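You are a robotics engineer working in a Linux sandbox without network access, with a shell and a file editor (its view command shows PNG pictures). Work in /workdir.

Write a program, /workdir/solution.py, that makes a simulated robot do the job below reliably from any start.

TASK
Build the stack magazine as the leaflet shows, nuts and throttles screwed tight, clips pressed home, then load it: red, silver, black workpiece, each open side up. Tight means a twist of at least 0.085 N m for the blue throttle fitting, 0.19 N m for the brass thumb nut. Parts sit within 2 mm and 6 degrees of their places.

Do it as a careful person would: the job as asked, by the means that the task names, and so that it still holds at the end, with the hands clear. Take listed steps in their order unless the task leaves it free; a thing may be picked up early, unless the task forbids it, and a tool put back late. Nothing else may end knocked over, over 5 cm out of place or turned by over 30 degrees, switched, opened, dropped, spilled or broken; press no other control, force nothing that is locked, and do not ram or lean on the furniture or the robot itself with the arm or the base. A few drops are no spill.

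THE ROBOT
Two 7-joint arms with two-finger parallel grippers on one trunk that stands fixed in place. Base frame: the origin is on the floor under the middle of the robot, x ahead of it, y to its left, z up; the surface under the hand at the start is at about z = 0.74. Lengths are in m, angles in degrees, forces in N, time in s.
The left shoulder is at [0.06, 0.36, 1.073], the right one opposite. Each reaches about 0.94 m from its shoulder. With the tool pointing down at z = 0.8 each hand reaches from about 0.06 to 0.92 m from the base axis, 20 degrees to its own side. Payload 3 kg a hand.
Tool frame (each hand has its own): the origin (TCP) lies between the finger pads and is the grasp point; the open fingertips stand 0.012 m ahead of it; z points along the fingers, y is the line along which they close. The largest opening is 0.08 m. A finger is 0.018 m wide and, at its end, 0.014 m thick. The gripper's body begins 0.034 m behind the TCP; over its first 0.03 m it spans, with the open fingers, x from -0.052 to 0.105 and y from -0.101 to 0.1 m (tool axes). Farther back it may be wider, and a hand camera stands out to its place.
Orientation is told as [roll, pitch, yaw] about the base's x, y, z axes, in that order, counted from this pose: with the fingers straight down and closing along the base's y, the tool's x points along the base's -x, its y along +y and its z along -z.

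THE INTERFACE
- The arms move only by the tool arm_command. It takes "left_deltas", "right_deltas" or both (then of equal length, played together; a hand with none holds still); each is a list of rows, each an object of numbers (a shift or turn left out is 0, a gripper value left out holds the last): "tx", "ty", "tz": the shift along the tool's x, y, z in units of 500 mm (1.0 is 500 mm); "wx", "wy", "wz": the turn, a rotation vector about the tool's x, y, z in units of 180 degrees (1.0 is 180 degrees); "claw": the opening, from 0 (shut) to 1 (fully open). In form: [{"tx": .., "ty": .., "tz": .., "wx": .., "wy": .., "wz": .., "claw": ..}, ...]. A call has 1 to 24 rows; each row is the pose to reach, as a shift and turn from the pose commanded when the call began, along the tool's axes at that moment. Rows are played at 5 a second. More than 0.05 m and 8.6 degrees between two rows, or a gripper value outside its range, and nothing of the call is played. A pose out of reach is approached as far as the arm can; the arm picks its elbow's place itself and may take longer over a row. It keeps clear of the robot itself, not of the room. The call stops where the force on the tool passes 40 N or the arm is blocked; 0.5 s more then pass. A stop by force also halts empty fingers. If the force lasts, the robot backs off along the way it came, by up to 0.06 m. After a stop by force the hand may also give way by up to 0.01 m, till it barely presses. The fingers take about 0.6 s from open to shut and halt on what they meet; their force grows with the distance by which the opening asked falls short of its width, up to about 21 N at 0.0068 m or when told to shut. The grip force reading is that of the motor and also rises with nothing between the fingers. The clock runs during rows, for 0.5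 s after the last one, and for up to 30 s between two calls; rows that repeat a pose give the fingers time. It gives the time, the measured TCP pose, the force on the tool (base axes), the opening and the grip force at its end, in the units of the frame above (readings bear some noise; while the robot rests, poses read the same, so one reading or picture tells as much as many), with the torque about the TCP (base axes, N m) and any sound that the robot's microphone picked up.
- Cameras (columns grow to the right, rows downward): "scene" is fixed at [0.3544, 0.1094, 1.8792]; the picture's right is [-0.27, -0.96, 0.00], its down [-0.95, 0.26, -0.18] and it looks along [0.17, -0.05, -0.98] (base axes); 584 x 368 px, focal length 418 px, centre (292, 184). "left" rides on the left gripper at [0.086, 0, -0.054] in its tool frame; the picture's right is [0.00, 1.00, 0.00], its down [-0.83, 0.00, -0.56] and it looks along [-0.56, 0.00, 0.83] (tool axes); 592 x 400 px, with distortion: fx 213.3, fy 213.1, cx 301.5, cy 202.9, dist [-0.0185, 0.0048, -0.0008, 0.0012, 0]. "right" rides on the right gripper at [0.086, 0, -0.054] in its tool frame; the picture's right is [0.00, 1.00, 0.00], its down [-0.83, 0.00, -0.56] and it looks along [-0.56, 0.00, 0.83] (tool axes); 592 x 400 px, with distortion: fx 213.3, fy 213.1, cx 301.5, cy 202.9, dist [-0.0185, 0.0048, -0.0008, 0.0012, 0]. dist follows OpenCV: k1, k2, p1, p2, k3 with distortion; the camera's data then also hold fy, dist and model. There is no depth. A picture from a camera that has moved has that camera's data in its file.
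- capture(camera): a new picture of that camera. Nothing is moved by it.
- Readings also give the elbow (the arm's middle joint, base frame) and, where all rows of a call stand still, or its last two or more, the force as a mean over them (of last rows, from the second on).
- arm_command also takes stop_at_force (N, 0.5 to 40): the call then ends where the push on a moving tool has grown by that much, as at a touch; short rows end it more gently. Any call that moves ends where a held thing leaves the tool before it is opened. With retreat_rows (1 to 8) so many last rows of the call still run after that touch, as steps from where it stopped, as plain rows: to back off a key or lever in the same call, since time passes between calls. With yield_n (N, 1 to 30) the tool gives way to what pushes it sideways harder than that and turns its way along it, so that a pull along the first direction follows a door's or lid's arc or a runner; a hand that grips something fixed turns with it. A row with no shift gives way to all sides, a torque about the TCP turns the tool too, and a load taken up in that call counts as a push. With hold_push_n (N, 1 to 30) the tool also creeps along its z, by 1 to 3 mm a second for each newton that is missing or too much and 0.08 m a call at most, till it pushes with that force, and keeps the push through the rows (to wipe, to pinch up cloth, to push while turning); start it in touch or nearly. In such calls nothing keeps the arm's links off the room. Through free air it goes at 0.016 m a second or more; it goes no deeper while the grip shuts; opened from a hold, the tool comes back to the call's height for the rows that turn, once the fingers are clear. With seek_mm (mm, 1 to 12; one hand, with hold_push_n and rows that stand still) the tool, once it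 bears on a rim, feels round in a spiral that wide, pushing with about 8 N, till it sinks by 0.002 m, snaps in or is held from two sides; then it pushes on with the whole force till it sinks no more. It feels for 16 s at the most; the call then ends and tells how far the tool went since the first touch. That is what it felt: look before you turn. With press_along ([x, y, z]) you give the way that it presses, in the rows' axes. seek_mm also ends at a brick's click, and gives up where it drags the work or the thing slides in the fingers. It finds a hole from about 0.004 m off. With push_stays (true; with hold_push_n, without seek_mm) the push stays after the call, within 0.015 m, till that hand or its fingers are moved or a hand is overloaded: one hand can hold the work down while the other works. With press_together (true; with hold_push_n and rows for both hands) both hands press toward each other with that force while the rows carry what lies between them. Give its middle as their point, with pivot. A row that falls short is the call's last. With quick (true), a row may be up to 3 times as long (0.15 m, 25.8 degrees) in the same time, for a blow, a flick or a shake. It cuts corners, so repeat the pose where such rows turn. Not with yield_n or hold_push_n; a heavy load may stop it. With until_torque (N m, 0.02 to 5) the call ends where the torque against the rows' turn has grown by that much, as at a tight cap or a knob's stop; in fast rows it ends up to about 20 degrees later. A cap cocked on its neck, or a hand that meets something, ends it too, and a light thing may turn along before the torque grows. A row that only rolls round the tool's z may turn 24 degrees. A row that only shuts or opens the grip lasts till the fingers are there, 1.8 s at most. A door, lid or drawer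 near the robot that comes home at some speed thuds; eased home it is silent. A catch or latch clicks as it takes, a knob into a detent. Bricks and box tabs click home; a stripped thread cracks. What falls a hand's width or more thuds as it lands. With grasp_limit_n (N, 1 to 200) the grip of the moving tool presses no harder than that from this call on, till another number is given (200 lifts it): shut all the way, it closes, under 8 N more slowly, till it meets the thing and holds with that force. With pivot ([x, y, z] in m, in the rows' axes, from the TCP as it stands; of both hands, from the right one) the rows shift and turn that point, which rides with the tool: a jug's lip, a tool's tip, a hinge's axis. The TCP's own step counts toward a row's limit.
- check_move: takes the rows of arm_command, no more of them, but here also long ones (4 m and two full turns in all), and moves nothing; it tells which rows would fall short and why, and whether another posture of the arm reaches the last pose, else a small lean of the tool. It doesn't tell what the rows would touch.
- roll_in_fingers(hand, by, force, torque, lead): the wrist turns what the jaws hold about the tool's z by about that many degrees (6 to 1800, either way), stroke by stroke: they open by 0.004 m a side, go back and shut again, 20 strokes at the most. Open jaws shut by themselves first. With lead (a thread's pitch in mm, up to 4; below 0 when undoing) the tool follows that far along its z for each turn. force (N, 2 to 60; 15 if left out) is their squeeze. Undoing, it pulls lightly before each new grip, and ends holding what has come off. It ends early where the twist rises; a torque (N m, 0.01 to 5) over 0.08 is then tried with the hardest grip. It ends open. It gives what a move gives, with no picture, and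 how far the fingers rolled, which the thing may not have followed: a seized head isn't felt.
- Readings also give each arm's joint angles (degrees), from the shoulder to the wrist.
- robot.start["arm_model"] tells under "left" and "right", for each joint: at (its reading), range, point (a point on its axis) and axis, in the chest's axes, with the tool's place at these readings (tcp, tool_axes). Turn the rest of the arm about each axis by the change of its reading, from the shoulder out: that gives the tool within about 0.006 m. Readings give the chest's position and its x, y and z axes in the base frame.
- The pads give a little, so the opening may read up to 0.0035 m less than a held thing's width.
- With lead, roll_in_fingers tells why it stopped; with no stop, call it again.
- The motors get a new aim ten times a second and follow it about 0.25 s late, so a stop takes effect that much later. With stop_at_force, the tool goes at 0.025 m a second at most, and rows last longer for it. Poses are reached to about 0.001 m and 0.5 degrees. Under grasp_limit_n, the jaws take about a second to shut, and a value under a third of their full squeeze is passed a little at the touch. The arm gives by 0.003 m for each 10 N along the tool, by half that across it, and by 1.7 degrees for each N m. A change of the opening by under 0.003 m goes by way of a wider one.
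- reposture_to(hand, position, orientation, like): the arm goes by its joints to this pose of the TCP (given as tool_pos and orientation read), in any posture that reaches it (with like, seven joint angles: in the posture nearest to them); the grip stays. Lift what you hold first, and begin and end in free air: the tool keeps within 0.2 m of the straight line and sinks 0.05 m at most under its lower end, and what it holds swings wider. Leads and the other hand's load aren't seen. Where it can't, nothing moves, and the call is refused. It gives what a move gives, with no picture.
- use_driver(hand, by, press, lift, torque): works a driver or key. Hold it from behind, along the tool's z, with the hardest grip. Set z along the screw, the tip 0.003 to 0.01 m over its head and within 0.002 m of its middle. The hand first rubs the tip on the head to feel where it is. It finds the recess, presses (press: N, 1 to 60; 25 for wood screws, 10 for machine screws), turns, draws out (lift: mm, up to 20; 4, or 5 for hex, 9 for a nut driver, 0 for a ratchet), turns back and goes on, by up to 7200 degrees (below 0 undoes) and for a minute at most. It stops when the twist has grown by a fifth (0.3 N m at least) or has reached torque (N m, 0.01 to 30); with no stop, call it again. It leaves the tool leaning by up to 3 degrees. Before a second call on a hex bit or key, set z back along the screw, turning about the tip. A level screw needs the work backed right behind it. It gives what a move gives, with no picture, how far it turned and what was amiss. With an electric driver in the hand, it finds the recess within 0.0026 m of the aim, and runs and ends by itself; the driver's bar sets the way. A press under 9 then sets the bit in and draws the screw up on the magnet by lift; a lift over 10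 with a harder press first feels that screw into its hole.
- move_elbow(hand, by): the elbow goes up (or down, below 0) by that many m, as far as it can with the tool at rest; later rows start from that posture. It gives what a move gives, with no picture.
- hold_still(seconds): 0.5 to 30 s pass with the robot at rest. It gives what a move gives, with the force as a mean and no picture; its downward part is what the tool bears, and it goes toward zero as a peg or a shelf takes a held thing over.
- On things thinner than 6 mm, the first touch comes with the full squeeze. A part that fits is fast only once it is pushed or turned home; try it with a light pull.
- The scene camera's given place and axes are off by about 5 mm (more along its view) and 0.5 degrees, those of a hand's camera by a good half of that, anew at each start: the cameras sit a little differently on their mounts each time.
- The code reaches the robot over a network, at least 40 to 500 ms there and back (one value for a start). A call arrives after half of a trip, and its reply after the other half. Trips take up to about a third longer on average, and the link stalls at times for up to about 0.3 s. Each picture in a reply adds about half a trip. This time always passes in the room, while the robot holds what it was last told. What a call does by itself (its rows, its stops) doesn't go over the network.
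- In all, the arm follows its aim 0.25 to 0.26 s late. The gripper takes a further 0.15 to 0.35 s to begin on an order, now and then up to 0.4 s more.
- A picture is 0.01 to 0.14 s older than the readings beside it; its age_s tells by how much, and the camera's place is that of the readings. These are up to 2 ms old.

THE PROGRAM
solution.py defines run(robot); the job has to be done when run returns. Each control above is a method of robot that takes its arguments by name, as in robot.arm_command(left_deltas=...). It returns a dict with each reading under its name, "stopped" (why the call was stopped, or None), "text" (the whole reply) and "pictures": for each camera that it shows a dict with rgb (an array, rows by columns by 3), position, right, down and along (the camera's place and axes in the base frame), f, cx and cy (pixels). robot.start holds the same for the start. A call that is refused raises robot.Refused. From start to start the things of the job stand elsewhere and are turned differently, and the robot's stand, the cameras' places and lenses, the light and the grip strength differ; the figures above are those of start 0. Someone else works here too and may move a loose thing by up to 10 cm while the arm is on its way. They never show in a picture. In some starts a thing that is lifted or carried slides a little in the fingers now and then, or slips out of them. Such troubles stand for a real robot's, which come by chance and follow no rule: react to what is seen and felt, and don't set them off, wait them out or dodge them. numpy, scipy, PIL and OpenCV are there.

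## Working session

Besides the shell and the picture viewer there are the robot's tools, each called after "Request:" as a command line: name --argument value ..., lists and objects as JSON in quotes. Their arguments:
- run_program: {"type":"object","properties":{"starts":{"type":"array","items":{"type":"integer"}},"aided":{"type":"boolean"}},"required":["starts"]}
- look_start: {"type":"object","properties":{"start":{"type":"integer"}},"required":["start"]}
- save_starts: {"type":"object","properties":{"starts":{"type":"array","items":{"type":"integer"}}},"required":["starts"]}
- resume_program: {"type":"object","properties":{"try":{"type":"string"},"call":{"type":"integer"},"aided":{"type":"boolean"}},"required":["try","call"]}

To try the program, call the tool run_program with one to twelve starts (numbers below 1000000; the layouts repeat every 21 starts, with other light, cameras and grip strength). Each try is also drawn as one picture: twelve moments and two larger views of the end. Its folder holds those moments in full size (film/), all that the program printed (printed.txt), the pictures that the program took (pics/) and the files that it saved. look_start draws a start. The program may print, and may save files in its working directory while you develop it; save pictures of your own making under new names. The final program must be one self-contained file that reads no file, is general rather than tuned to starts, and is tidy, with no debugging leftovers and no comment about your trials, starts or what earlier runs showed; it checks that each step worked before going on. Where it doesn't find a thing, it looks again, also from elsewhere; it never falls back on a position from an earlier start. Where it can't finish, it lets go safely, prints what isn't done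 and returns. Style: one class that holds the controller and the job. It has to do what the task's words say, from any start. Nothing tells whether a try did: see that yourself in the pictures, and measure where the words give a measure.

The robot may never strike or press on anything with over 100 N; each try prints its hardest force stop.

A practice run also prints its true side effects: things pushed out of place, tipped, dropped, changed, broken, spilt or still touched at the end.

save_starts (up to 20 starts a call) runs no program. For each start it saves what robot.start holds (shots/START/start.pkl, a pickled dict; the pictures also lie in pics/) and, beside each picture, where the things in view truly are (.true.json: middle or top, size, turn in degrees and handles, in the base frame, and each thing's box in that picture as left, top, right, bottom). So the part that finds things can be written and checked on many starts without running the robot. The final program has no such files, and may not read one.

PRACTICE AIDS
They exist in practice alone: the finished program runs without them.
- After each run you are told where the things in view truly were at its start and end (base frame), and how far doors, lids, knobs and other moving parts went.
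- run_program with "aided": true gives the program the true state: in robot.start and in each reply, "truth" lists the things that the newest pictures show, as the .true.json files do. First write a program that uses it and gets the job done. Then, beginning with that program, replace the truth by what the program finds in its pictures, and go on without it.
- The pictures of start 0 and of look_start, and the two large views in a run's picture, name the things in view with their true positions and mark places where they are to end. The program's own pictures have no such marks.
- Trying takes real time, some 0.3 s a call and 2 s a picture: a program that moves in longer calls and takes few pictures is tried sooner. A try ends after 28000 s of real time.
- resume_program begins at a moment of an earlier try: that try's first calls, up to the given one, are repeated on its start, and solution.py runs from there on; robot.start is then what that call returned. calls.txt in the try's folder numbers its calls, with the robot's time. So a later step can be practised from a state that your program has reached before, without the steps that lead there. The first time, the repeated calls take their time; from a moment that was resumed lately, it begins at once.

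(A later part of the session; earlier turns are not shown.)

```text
start 8: the program ran to its end; ended at 56 s after 34 calls; force stops 0; side effects: none; picture: runs/006_start8/film.png
truly, at the start (base frame, m): feeder base plate middle [0.73, 0.0, 0.771], turned -89.0 degrees; gold guide rail middle [0.619, 0.207, 0.753], turned -81.0 degrees; gold guide rail middle [0.811, 0.297, 0.753], turned -84.0 degrees; white pusher middle [0.905, 0.311, 0.751], turned -108.0 degrees; orange link pin middle [0.526, -0.082, 0.756], turned -129.0 degrees; red end stop middle [0.558, 0.348, 0.756], turned -25.0 degrees; blue tube bridge middle [0.941, -0.295, 0.75], turned -104.0 degrees; clear magazine tube middle [0.838, -0.333, 0.775], turned 145.0 degrees; red workpiece middle [0.654, -0.3, 0.752], turned 88.0 degrees; silver workpiece middle [0.556, -0.261, 0.752], turned -92.0 degrees; black workpiece middle [0.728, -0.278, 0.752], turned 112.0 degrees; push cylinder middle [0.682, 0.4, 0.751], turned 6.0 degrees; blue throttle fitting middle [0.498, 0.094, 0.757], turned 75.0 degrees; blue throttle fitting middle [0.834, 0.04, 0.757], turned -38.0 degrees; black reed switch middle [0.603, -0.079, 0.772], turned -88.0 degrees; black reed switch middle [0.605, -0.125, 0.772], turned -88.0 degrees
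truly, at the end (base frame, m): feeder base plate middle [0.73, 0.0, 0.771], turned -89.0 degrees; gold guide rail middle [0.619, 0.207, 0.753], turned -81.0 degrees; gold guide rail middle [0.811, 0.297, 0.753], turned -84.0 degrees; white pusher middle [0.905, 0.311, 0.751], turned -108.0 degrees; orange link pin middle [0.526, -0.082, 0.756], turned -129.0 degrees; red end stop middle [0.558, 0.348, 0.756], turned -25.0 degrees; blue tube bridge middle [0.941, -0.295, 0.75], turned -104.0 degrees; clear magazine tube middle [0.838, -0.333, 0.775], turned 145.0 degrees; red workpiece middle [0.654, -0.3, 0.752], turned 88.0 degrees; silver workpiece middle [0.556, -0.261, 0.752], turned -92.0 degrees; black workpiece middle [0.728, -0.278, 0.752], turned 112.0 degrees; push cylinder middle [0.682, 0.4, 0.751], turned 6.0 degrees; blue throttle fitting middle [0.498, 0.094, 0.757], turned 75.0 degrees; blue throttle fitting middle [0.834, 0.04, 0.757], turned -38.0 degrees; black reed switch middle [0.603, -0.079, 0.772], turned -88.0 degrees; black reed switch middle [0.605, -0.125, 0.772], turned -88.0 degrees
1.1 None (array([ 0. , -0.1,  0.2]), array([0., 0., 0.])) (array([-0.3, -0.5,  0.4]), array([0., 0., 0.]))
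3.2 None (array([ 0.1, -1. ,  0.4]), array([ 0. , -0.1,  0. ])) (array([-0.2,  0.4,  0.1]), array([ 0. , -0.1,  0. ]))
6.7 None (array([-0.1,  1. , -0.5]), array([-0.1,  0. ,  0. ])) (array([-0.8,  0.1, -0.6]), array([0.1, 0. , 0. ]))
10.0 None (array([-0.1, -0.8, -0.6]), array([0., 0., 0.])) (array([-0.3,  0.7,  0.6]), array([0., 0., 0.]))
13.2 None (array([ 0.6, -0.7, -1.5]), array([0. , 0.1, 0. ])) (array([-0.4,  0.9, -0.5]), array([0. , 0.1, 0. ]))
16.5 None (array([ 0.9, -0.5, -1. ]), array([0.1, 0. , 0. ])) (array([-0.4,  1.2,  0.2]), array([-0.1,  0. ,  0. ]))
19.7 None (array([-0.4,  0.5, -0.4]), array([0., 0., 0.])) (array([ 0.7, -1.5,  0.3]), array([0., 0., 0.]))
23.3 None (array([-0.4,  0. ,  0.7]), array([0., 0., 0.])) (array([-1.2, -0.4,  0. ]), array([0.1, 0. , 0. ]))

start 9: the program ran to its end; ended at 45 s after 34 calls; force stops 0; side effects: none; picture: runs/006_start9/film.png
truly, at the start (base frame, m): feeder base plate middle [0.7, -0.025, 0.771], turned -90.0 degrees; gold guide rail middle [0.732, 0.306, 0.753], turned -89.0 degrees; gold guide rail middle [0.856, 0.306, 0.753], turned -26.0 degrees; white pusher middle [0.584, 0.214, 0.751], turned 168.0 degrees; orange link pin middle [0.512, -0.027, 0.756], turned -61.0 degrees; red end stop middle [0.486, 0.222, 0.756], turned 80.0 degrees; blue tube bridge middle [0.777, -0.281, 0.75], turned -97.0 degrees; clear magazine tube middle [0.662, -0.274, 0.775], turned -88.0 degrees; red workpiece middle [0.902, -0.401, 0.752], turned -25.0 degrees; silver workpiece middle [0.57, -0.242, 0.752], turned 145.0 degrees; black workpiece middle [0.497, -0.227, 0.752], turned 125.0 degrees; push cylinder middle [0.518, 0.327, 0.751], turned -47.0 degrees; blue throttle fitting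 middle [0.487, 0.1, 0.757], turned 36.0 degrees; blue throttle fitting middle [0.528, -0.158, 0.757], turned -97.0 degrees; black reed switch middle [0.578, -0.036, 0.772], turned -100.0 degrees; black reed switch middle [0.57, -0.081, 0.772], turned -100.0 degrees
truly, at the end (base frame, m): feeder base plate middle [0.7, -0.025, 0.771], turned -90.0 degrees; gold guide rail middle [0.732, 0.306, 0.753], turned -89.0 degrees; gold guide rail middle [0.856, 0.306, 0.753], turned -26.0 degrees; white pusher middle [0.584, 0.214, 0.751], turned 168.0 degrees; orange link pin middle [0.512, -0.027, 0.756], turned -61.0 degrees; red end stop middle [0.486, 0.222, 0.756], turned 80.0 degrees; blue tube bridge middle [0.777, -0.281, 0.75], turned -97.0 degrees; clear magazine tube middle [0.662, -0.274, 0.775], turned -88.0 degrees; red workpiece middle [0.902, -0.401, 0.752], turned -25.0 degrees; silver workpiece middle [0.57, -0.242, 0.752], turned 145.0 degrees; black workpiece middle [0.497, -0.227, 0.752], turned 125.0 degrees; push cylinder middle [0.518, 0.327, 0.751], turned -47.0 degrees; blue throttle fitting middle [0.487, 0.1, 0.757], turned 36.0 degrees; blue throttle fitting middle [0.528, -0.158, 0.757], turned -97.0 degrees; black reed switch middle [0.578, -0.036, 0.772], turned -100.0 degrees; black reed switch middle [0.57, -0.081, 0.772], turned -100.0 degrees
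1.2 None (array([-0.9, -0.5,  0. ]), array([0., 0., 0.])) (array([ 0.3, -0.6, -0.6]), array([0., 0., 0.]))
3.2 None (array([0.3, 0.2, 1.5]), array([0., 0., 0.])) (array([ 0. , -2.1,  0.9]), array([ 0. , -0.1,  0. ]))
5.6 None (array([ 2.7, -1.8,  0.6]), array([-0.1,  0. ,  0. ])) (array([ 0.8, -1.4,  0.4]), array([0.1, 0. , 0.1]))
7.9 None (array([-0.4, -0.1,  0.5]), array([0., 0., 0.])) (array([-1.1, -0.5, -0.6]), array([0., 0., 0.]))
10.2 None (array([-0.6,  0.9,  0.1]), array([0. , 0. , 0.1])) (array([0.1, 0.3, 0.4]), array([0., 0., 0.]))
12.6 None (array([-1.1,  1.8, -0.5]), array([0. , 0. , 0.1])) (array([-1.4,  1.3,  0.6]), array([0., 0., 0.]))
14.9 None (array([1.2, 0.9, 1.8]), array([0., 0., 0.])) (array([ 1.3, -1.7, -1.5]), array([0., 0., 0.]))
17.4 None (array([-1.5,  1.5,  0.2]), array([-0.1,  0. ,  0. ])) (array([-1.4, -0.5, -0.4]), array([0., 0., 0.]))

start 10: the program ran to its end; ended at 46 s after 34 calls; force stops 0; side effects: none; picture: runs/006_start10/film.png
truly, at the start (base frame, m): feeder base plate middle [0.588, 0.037, 0.771], turned 93.0 degrees; gold guide rail middle [0.59, 0.341, 0.753], turned -100.0 degrees; gold guide rail middle [0.76, 0.372, 0.753], turned -115.0 degrees; white pusher middle [0.46, 0.417, 0.751], turned -164.0 degrees; orange link pin middle [0.388, -0.349, 0.756], turned -26.0 degrees; red end stop middle [0.479, 0.203, 0.756], turned 93.0 degrees; blue tube bridge middle [0.63, -0.249, 0.75], turned -89.0 degrees; clear magazine tube middle [0.526, -0.245, 0.775], turned 66.0 degrees; red workpiece middle [0.714, -0.301, 0.752], turned -77.0 degrees; silver workpiece middle [0.421, -0.182, 0.752], turned 40.0 degrees; black workpiece middle [0.379, -0.279, 0.752], turned 168.0 degrees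; push cylinder middle [0.394, 0.283, 0.751], turned -75.0 degrees; blue throttle fitting middle [0.473, 0.058, 0.757], turned 166.0 degrees; blue throttle fitting middle [0.686, 0.301, 0.757], turned 179.0 degrees; black reed switch middle [0.408, -0.024, 0.772], turned -88.0 degrees; black reed switch middle [0.41, -0.07, 0.772], turned -88.0 degrees
truly, at the end (base frame, m): feeder base plate middle [0.588, 0.037, 0.771], turned 93.0 degrees; gold guide rail middle [0.59, 0.341, 0.753], turned -100.0 degrees; gold guide rail middle [0.76, 0.372, 0.753], turned -115.0 degrees; white pusher middle [0.46, 0.417, 0.751], turned -164.0 degrees; orange link pin middle [0.388, -0.349, 0.756], turned -26.0 degrees; red end stop middle [0.479, 0.203, 0.756], turned 93.0 degrees; blue tube bridge middle [0.63, -0.249, 0.75], turned -89.0 degrees; clear magazine tube middle [0.526, -0.245, 0.775], turned 66.0 degrees; red workpiece middle [0.714, -0.301, 0.752], turned -77.0 degrees; silver workpiece middle [0.421, -0.182, 0.752], turned 40.0 degrees; black workpiece middle [0.379, -0.279, 0.752], turned 168.0 degrees; push cylinder middle [0.394, 0.283, 0.751], turned -75.0 degrees; blue throttle fitting middle [0.473, 0.058, 0.757], turned 166.0 degrees; blue throttle fitting middle [0.686, 0.301, 0.757], turned 179.0 degrees; black reed switch middle [0.408, -0.024, 0.772], turned -88.0 degrees; black reed switch middle [0.41, -0.07, 0.772], turned -88.0 degrees
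truly, parts that move: left hand button slides from 0 (shut) to 4 (open) mm: -0 at the start, -0 to -0 on the way, -0 at the end
1.2 None (array([-0.5,  0.1, -0.6]), array([0., 0., 0.])) (array([ 1.6, -0.4,  0.1]), array([0. , 0. , 0.1]))
3.5 None (array([-0.4,  2. ,  1.9]), array([ 0. , -0.1,  0.1])) (array([-0.1,  0.8, -0.8]), array([0. , 0. , 0.1]))
6.0 None (array([ 2.2, -2.1,  1.4]), array([-0.1,  0. ,  0. ])) (array([-0.5, -1.7,  0.5]), array([0.1, 0. , 0. ]))
8.5 None (array([ 0.4, -0.2, -1.5]), array([0., 0., 0.])) (array([-0.5,  0.3,  0.4]), array([0., 0., 0.]))
11.0 None (array([-0.6, -1.1, -0.6]), array([0., 0., 0.])) (array([-0.2, -1.9,  0.3]), array([0., 0., 0.]))
13.6 None (array([-0.2,  0.4,  1.2]), array([0.1, 0. , 0.1])) (array([-5.8,  0.1, -2.4]), array([0. , 0. , 0.1]))
16.1 None (array([ 2.4, -0.4,  0.5]), array([0., 0., 0.])) (array([-3.5,  2.6, -0.4]), array([0. , 0. , 0.1]))
18.8 None (array([-1.6,  0.9, -0.8]), array([-0.1,  0. ,  0. ])) (array([-1.9, -2.7,  1.9]), array([0.1, 0. , 0. ]))

start 11: the program ran to its end; ended at 46 s after 34 calls; force stops 0; side effects: none; picture: runs/006_start11/film.png
truly, at the start (base frame, m): feeder base plate middle [0.541, 0.146, 0.771], turned -93.0 degrees; gold guide rail middle [0.582, 0.496, 0.753], turned -97.0 degrees; gold guide rail middle [0.724, 0.51, 0.753], turned 58.0 degrees; white pusher middle [0.496, 0.548, 0.751], turned -4.0 degrees; orange link pin middle [0.394, -0.184, 0.756], turned -34.0 degrees; red end stop middle [0.469, 0.399, 0.756], turned -165.0 degrees; blue tube bridge middle [0.569, -0.128, 0.75], turned -178.0 degrees; clear magazine tube middle [0.45, -0.099, 0.775], turned 171.0 degrees; red workpiece middle [0.626, -0.222, 0.752], turned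 -89.0 degrees; silver workpiece middle [0.359, -0.077, 0.752], turned -34.0 degrees; black workpiece middle [0.407, 0.006, 0.752], turned 96.0 degrees; push cylinder middle [0.359, 0.423, 0.751], turned 151.0 degrees; blue throttle fitting middle [0.301, -0.016, 0.757], turned -65.0 degrees; blue throttle fitting middle [0.295, 0.324, 0.757], turned -130.0 degrees; black reed switch middle [0.342, 0.112, 0.772], turned -89.0 degrees; black reed switch middle [0.343, 0.066, 0.772], turned -89.0 degrees
truly, at the end (base frame, m): feeder base plate middle [0.541, 0.146, 0.771], turned -93.0 degrees; gold guide rail middle [0.582, 0.496, 0.753], turned -97.0 degrees; gold guide rail middle [0.724, 0.51, 0.753], turned 58.0 degrees; white pusher middle [0.496, 0.548, 0.751], turned -4.0 degrees; orange link pin middle [0.394, -0.184, 0.756], turned -34.0 degrees; red end stop middle [0.469, 0.399, 0.756], turned -165.0 degrees; blue tube bridge middle [0.569, -0.128, 0.75], turned -178.0 degrees; clear magazine tube middle [0.45, -0.099, 0.775], turned 171.0 degrees; red workpiece middle [0.626, -0.222, 0.752], turned -89.0 degrees; silver workpiece middle [0.359, -0.077, 0.752], turned -34.0 degrees; black workpiece middle [0.407, 0.006, 0.752], turned 96.0 degrees; push cylinder middle [0.359, 0.423, 0.751], turned 151.0 degrees; blue throttle fitting middle [0.301, -0.016, 0.757], turned -65.0 degrees; blue throttle fitting middle [0.295, 0.324, 0.757], turned -130.0 degrees; black reed switch middle [0.342, 0.112, 0.772], turned -89.0 degrees; black reed switch middle [0.343, 0.066, 0.772], turned -89.0 degrees
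1.0 None (array([ 0. , -0.4,  0.1]), array([0., 0., 0.])) (array([ 0.2, -0.3,  0.4]), array([0., 0., 0.]))
2.9 None (array([-0.1,  1.2,  0.7]), array([0., 0., 0.])) (array([-0.8, -1.8, -0.7]), array([ 0. , -0.1,  0. ]))
5.3 None (array([ 0.3, -0.4,  0.9]), array([-0.1,  0. ,  0. ])) (array([-0.6, -0.4, -1.4]), array([0.1, 0. , 0.1]))
7.8 None (array([-0.3, -1.4,  0.6]), array([0., 0., 0.])) (array([ 0.3, -0.8,  0.2]), array([0. , 0. , 0.1]))
10.2 None (array([ 0.9,  0.2, -0.5]), array([0. , 0. , 0.1])) (array([-0.6,  0.6,  0.3]), array([0. , 0. , 0.1]))
12.7 None (array([-0.3, -0.5, -0.3]), array([0.1, 0. , 0.1])) (array([ 1.1,  1.4, -0.1]), array([-0.1, -0. ,  0.1]))
15.2 None (array([-0.8, -0.3, -1.4]), array([0., 0., 0.])) (array([-0.8,  0. , -1.4]), array([0., 0., 0.]))
17.9 None (array([ 0.1, -0.5, -0.4]), array([-0.1,  0. ,  0. ])) (array([-0.9, -0.5, -0.2]), array([0.1, 0. , 0. ]))

start 12: the program ran to its end; ended at 46 s after 34 calls; force stops 0; side effects: none; picture: runs/006_start12/film.png
truly, at the start (base frame, m): feeder base plate middle [0.747, 0.085, 0.771], turned -91.0 degrees; gold guide rail middle [0.755, 0.382, 0.753], turned -91.0 degrees; gold guide rail middle [0.889, 0.39, 0.753], turned 180.0 degrees; white pusher middle [0.71, 0.365, 0.751], turned -90.0 degrees; orange link pin middle [0.519, 0.026, 0.756], turned 109.0 degrees; red end stop middle [0.532, 0.286, 0.756], turned 26.0 degrees; blue tube bridge middle [0.81, -0.206, 0.75], turned -96.0 degrees; clear magazine tube middle [0.562, -0.069, 0.775], turned -74.0 degrees; red workpiece middle [0.846, 0.164, 0.752], turned -24.0 degrees; silver workpiece middle [0.814, -0.318, 0.752], turned 116.0 degrees; black workpiece middle [0.587, -0.195, 0.752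], turned 79.0 degrees; push cylinder middle [0.601, 0.366, 0.751], turned -90.0 degrees; blue throttle fitting middle [0.653, -0.036, 0.757], turned 2.0 degrees; blue throttle fitting middle [0.66, 0.225, 0.757], turned -74.0 degrees; black reed switch middle [0.603, 0.079, 0.772], turned -87.0 degrees; black reed switch middle [0.606, 0.033, 0.772], turned -87.0 degrees
truly, at the end (base frame, m): feeder base plate middle [0.747, 0.085, 0.771], turned -91.0 degrees; gold guide rail middle [0.755, 0.382, 0.753], turned -91.0 degrees; gold guide rail middle [0.889, 0.39, 0.753], turned 180.0 degrees; white pusher middle [0.71, 0.365, 0.751], turned -90.0 degrees; orange link pin middle [0.519, 0.026, 0.756], turned 109.0 degrees; red end stop middle [0.532, 0.286, 0.756], turned 26.0 degrees; blue tube bridge middle [0.81, -0.206, 0.75], turned -96.0 degrees; clear magazine tube middle [0.562, -0.069, 0.775], turned -74.0 degrees; red workpiece middle [0.846, 0.164, 0.752], turned -24.0 degrees; silver workpiece middle [0.814, -0.318, 0.752], turned 116.0 degrees; black workpiece middle [0.587, -0.195, 0.752], turned 79.0 degrees; push cylinder middle [0.601, 0.366, 0.751], turned -90.0 degrees; blue throttle fitting middle [0.653, -0.036, 0.757], turned 2.0 degrees; blue throttle fitting middle [0.66, 0.225, 0.757], turned -74.0 degrees; black reed switch middle [0.603, 0.079, 0.772], turned -87.0 degrees; black reed switch middle [0.606, 0.033, 0.772], turned -87.0 degrees
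1.2 None (array([ 0. , -0.4,  0.5]), array([0., 0., 0.])) (array([-0.8, -0.8, -0.4]), array([0., 0., 0.]))
3.4 None (array([-2.3, -1.2,  1.1]), array([0.1, 0. , 0.1])) (array([ 0.4, -0.6,  0.4]), array([ 0. , -0.1,  0.1]))
5.7 None (array([0.2, 0.9, 1.2]), array([-0.1,  0. ,  0. ])) (array([ 0.3, -1.5,  0.9]), array([0.1, 0. , 0.1]))
7.9 None (array([ 0.2, -1.4,  0.4]), array([0., 0., 0.])) (array([-0.8, -0.9,  1.5]), array([0., 0., 0.]))
10.1 None (array([-1.5,  1.1, -0.2]), array([0. , 0. , 0.1])) (array([-1.9,  0.6,  0.4]), array([0. , 0. , 0.1]))
12.4 None (array([ 0. ,  0. , -0.5]), array([0., 0., 0.])) (array([-0.6, -0.2,  0.4]), array([0., 0., 0.]))
15.2 None (array([ 0.1, -1.8,  0.3]), array([0., 0., 0.])) (array([-0.8, -0.4, -1.1]), array([0., 0., 0.]))
17.7 None (array([-0.1,  0.2,  0. ]), array([0., 0., 0.])) (array([ 0.2, -1. ,  0.8]), array([0. , 0. , 0.1]))
```

```bash
ls /workdir/runs
```

```text
002_start0
003_start0
004_start0
005_start0
006_start1
006_start10
006_start11
006_start12
006_start2
006_start3
006_start4
006_start5
006_start6
006_start7
006_start8
006_start9
```

```bash
cd /workdir && ls && cat dev/tk.py dev/mont.py dev/base0.py
```

```text
dev
pics
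runs
shots
solution.py
start0
v
import numpy as np, cv2, json, pickle, glob, os
from scipy.spatial.transform import Rotation as Rot
def cam_load(path):
    d=json.load(open(path.replace('.png','.json')))
    d={k:(np.array(v) if isinstance(v,list) else v) for k,v in d.items()}
    d['rgb']=cv2.imread(path)[:,:,::-1].copy()
    return d
def K(c): return np.array([[c['f'],0,c['cx']],[0,c.get('fy',c['f']),c['cy']],[0,0,1.]])
def RC(c):
    R=np.array([c['right'],c['down'],c['along']],float)
    u,s,v=np.linalg.svd(R); return u@v
def proj(c,P):
    P=np.atleast_2d(P).astype(float)
    q=(P-c['position'])@RC(c).T
    x=q[:,0]/q[:,2]; y=q[:,1]/q[:,2]
    if 'dist' in c:
        k1,k2,p1,p2,k3=c['dist']; r2=x*x+y*y; g=1+k1*r2+k2*r2*r2+k3*r2**3
        x,y=x*g+2*p1*x*y+p2*(r2+2*x*x), y*g+p1*(r2+2*y*y)+2*p2*x*y
    return np.c_[c['f']*x+c['cx'],c.get('fy',c['f'])*y+c['cy']]
def ray(c,uv):
    uv=np.atleast_2d(uv).astype(float)
    n=cv2.undistortPoints(uv[:,None,:],K(c),np.array(c.get('dist',[0,0,0,0,0]),float))[:,0]
    d=np.c_[n,np.ones(len(n))]@RC(c)
    return d/np.linalg.norm(d,axis=1)[:,None]
def onz(c,uv,z):
    d=ray(c,uv); t=(z-c['position'][2])/d[:,2]
    return c['position']+d*t[:,None]
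def tri(obs):
    A=np.zeros((3,3));b=np.zeros(3)
    for c,uv in obs:
        d=ray(c,uv)[0]; M=np.eye(3)-np.outer(d,d); A+=M; b+=M@c['position']
    return np.linalg.solve(A,b)
def warp(c,o,ex,ey,w,h,res):
    """picture of the plane o + i*ex + j*ey"""
    i,j=np.meshgrid(np.arange(int(w/res))*res,np.arange(int(h/res))*res)
    P=np.array(o)+i[...,None]*np.array(ex)+j[...,None]*np.array(ey)
    uv=proj(c,P.reshape(-1,3)).reshape(i.shape+(2,)).astype(np.float32)
    return cv2.remap(c['rgb'],uv[...,0],uv[...,1],cv2.INTER_CUBIC)
def save(n,rgb,s=1):
    if s!=1: rgb=cv2.resize(rgb,None,fx=s,fy=s,interpolation=cv2.INTER_CUBIC)
    cv2.imwrite('/workdir/v/'+n+'.png',rgb[:,:,::-1])
def bright(im,g=None):
    g=g or 235/np.percentile(im,99.5)
    return np.clip(im*float(g),0,255).astype(np.uint8)
from tk import *
import sys
def mont(name,ims,cols=3,labels=None):
    ims=[np.ascontiguousarray(i) for i in ims]
    if labels:
        for i,l in zip(ims,labels): cv2.putText(i,str(l),(4,14),0,0.5,(255,255,0),1,cv2.LINE_AA)
    H=max(i.shape[0] for i in ims); W=max(i.shape[1] for i in ims)
    out=np.zeros((H*((len(ims)+cols-1)//cols),W*cols,3),np.uint8)
    for k,i in enumerate(ims): out[k//cols*H:k//cols*H+i.shape[0],k%cols*W:k%cols*W+i.shape[1]]=i
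    save(name,out)
import numpy as np, cv2, json, pickle, time
from scipy.spatial.transform import Rotation as Rot
R0=np.diag([-1.,1,-1])
def ori(r=0,p=0,y=0): return Rot.from_euler('xyz',[r,p,y],degrees=True).as_matrix()@R0
class B:
    def __init__(s,robot):
        s.r=robot; s.last=robot.start; s.cmd={}; s.n=0
        for h in ('left','right'): s.sync(h)
    def pose(s,h): return np.array(s.last[h+'_tool_pos']),ori(*s.last[h+'_orientation'])
    def sync(s,h): s.cmd[h]=s.pose(h)
    def row(s,h,p,R,claw=None):
        p0,Q=s.cmd[h]
        t=Q.T@(p-p0)/0.5; w=Rot.from_matrix(Q.T@R).as_rotvec()/np.pi
        d=dict(zip(('tx','ty','tz','wx','wy','wz'),map(float,[*t,*w])))
        if claw is not None: d['claw']=float(claw)
        return d
    def play(s,h,poses,claw=None,show=False,**kw):
        for i in range(0,len(poses),24):
            ch=poses[i:i+24]
            s.last=s.r.arm_command(**{h+'_deltas':[s.row(h,p,R,claw) for p,R in ch]},**kw)
            if show: print(s.last['text'])
            if s.last['stopped']:
                print('STOP',s.last['stopped']); s.sync(h); return s.last
            s.cmd[h]=ch[-1]
            if np.linalg.norm(s.pose(h)[0]-ch[-1][0])>0.005 and not kw and i+24>=len(poses):
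                print('SHORT',s.err(h),s.last['text'][-300:]); s.sync(h)
        return s.last
    def move(s,h,p=None,R=None,claw=None,step=0.04,rot=8,hold=0,**kw):
        p0,Q=s.cmd[h]
        p=p0 if p is None else np.array(p,float); R=Q if R is None else R
        w=Rot.from_matrix(R@Q.T).as_rotvec()
        n=int(max(1,np.ceil(np.linalg.norm(p-p0)/step),np.ceil(np.degrees(np.linalg.norm(w))/rot)))
        poses=[(p0+(p-p0)*k/n,Rot.from_rotvec(w*k/n).as_matrix()@Q) for k in range(1,n+1)]
        return s.play(h,poses+[poses[-1]]*hold,claw,**kw)
    def snap(s,cam,name=None):
        r=s.r.capture(camera=cam); s.last={**s.last,**r}
        return r['pictures'][cam]
    def err(s,h):
        p,R=s.pose(h); c,Q=s.cmd[h]
        return np.round((p-c)*1000,2),np.round(Rot.from_matrix(R@Q.T).as_rotvec(degrees=True),2)
CAM=np.array([0.086,0,-0.054])
def stretch(h,p,R):
    S=np.array([0.06,0.36 if h=='left' else -0.36,1.073]); z=R[:,2]
    d=p-0.207*z-S; a=d@z; r=np.linalg.norm(d-a*z)
    return np.hypot(a,r-0.088)
LOG=[]
def shot(b,h,tag):
    r=b.r.capture(camera=h); b.last={**b.last,**r}
    LOG.append(dict(tag=tag,hand=h,pic=r['pictures'][h],pos=b.last[h+'_tool_pos'],ori=b.last[h+'_orientation'],q=b.last[h+'_joint angles'],cmd=b.cmd[h],gap=b.last[h+'_finger_gap'],keys=list(r.keys())))
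    return r['pictures'][h]
def dump(): pickle.dump(LOG,open('log.pkl','wb'))
```

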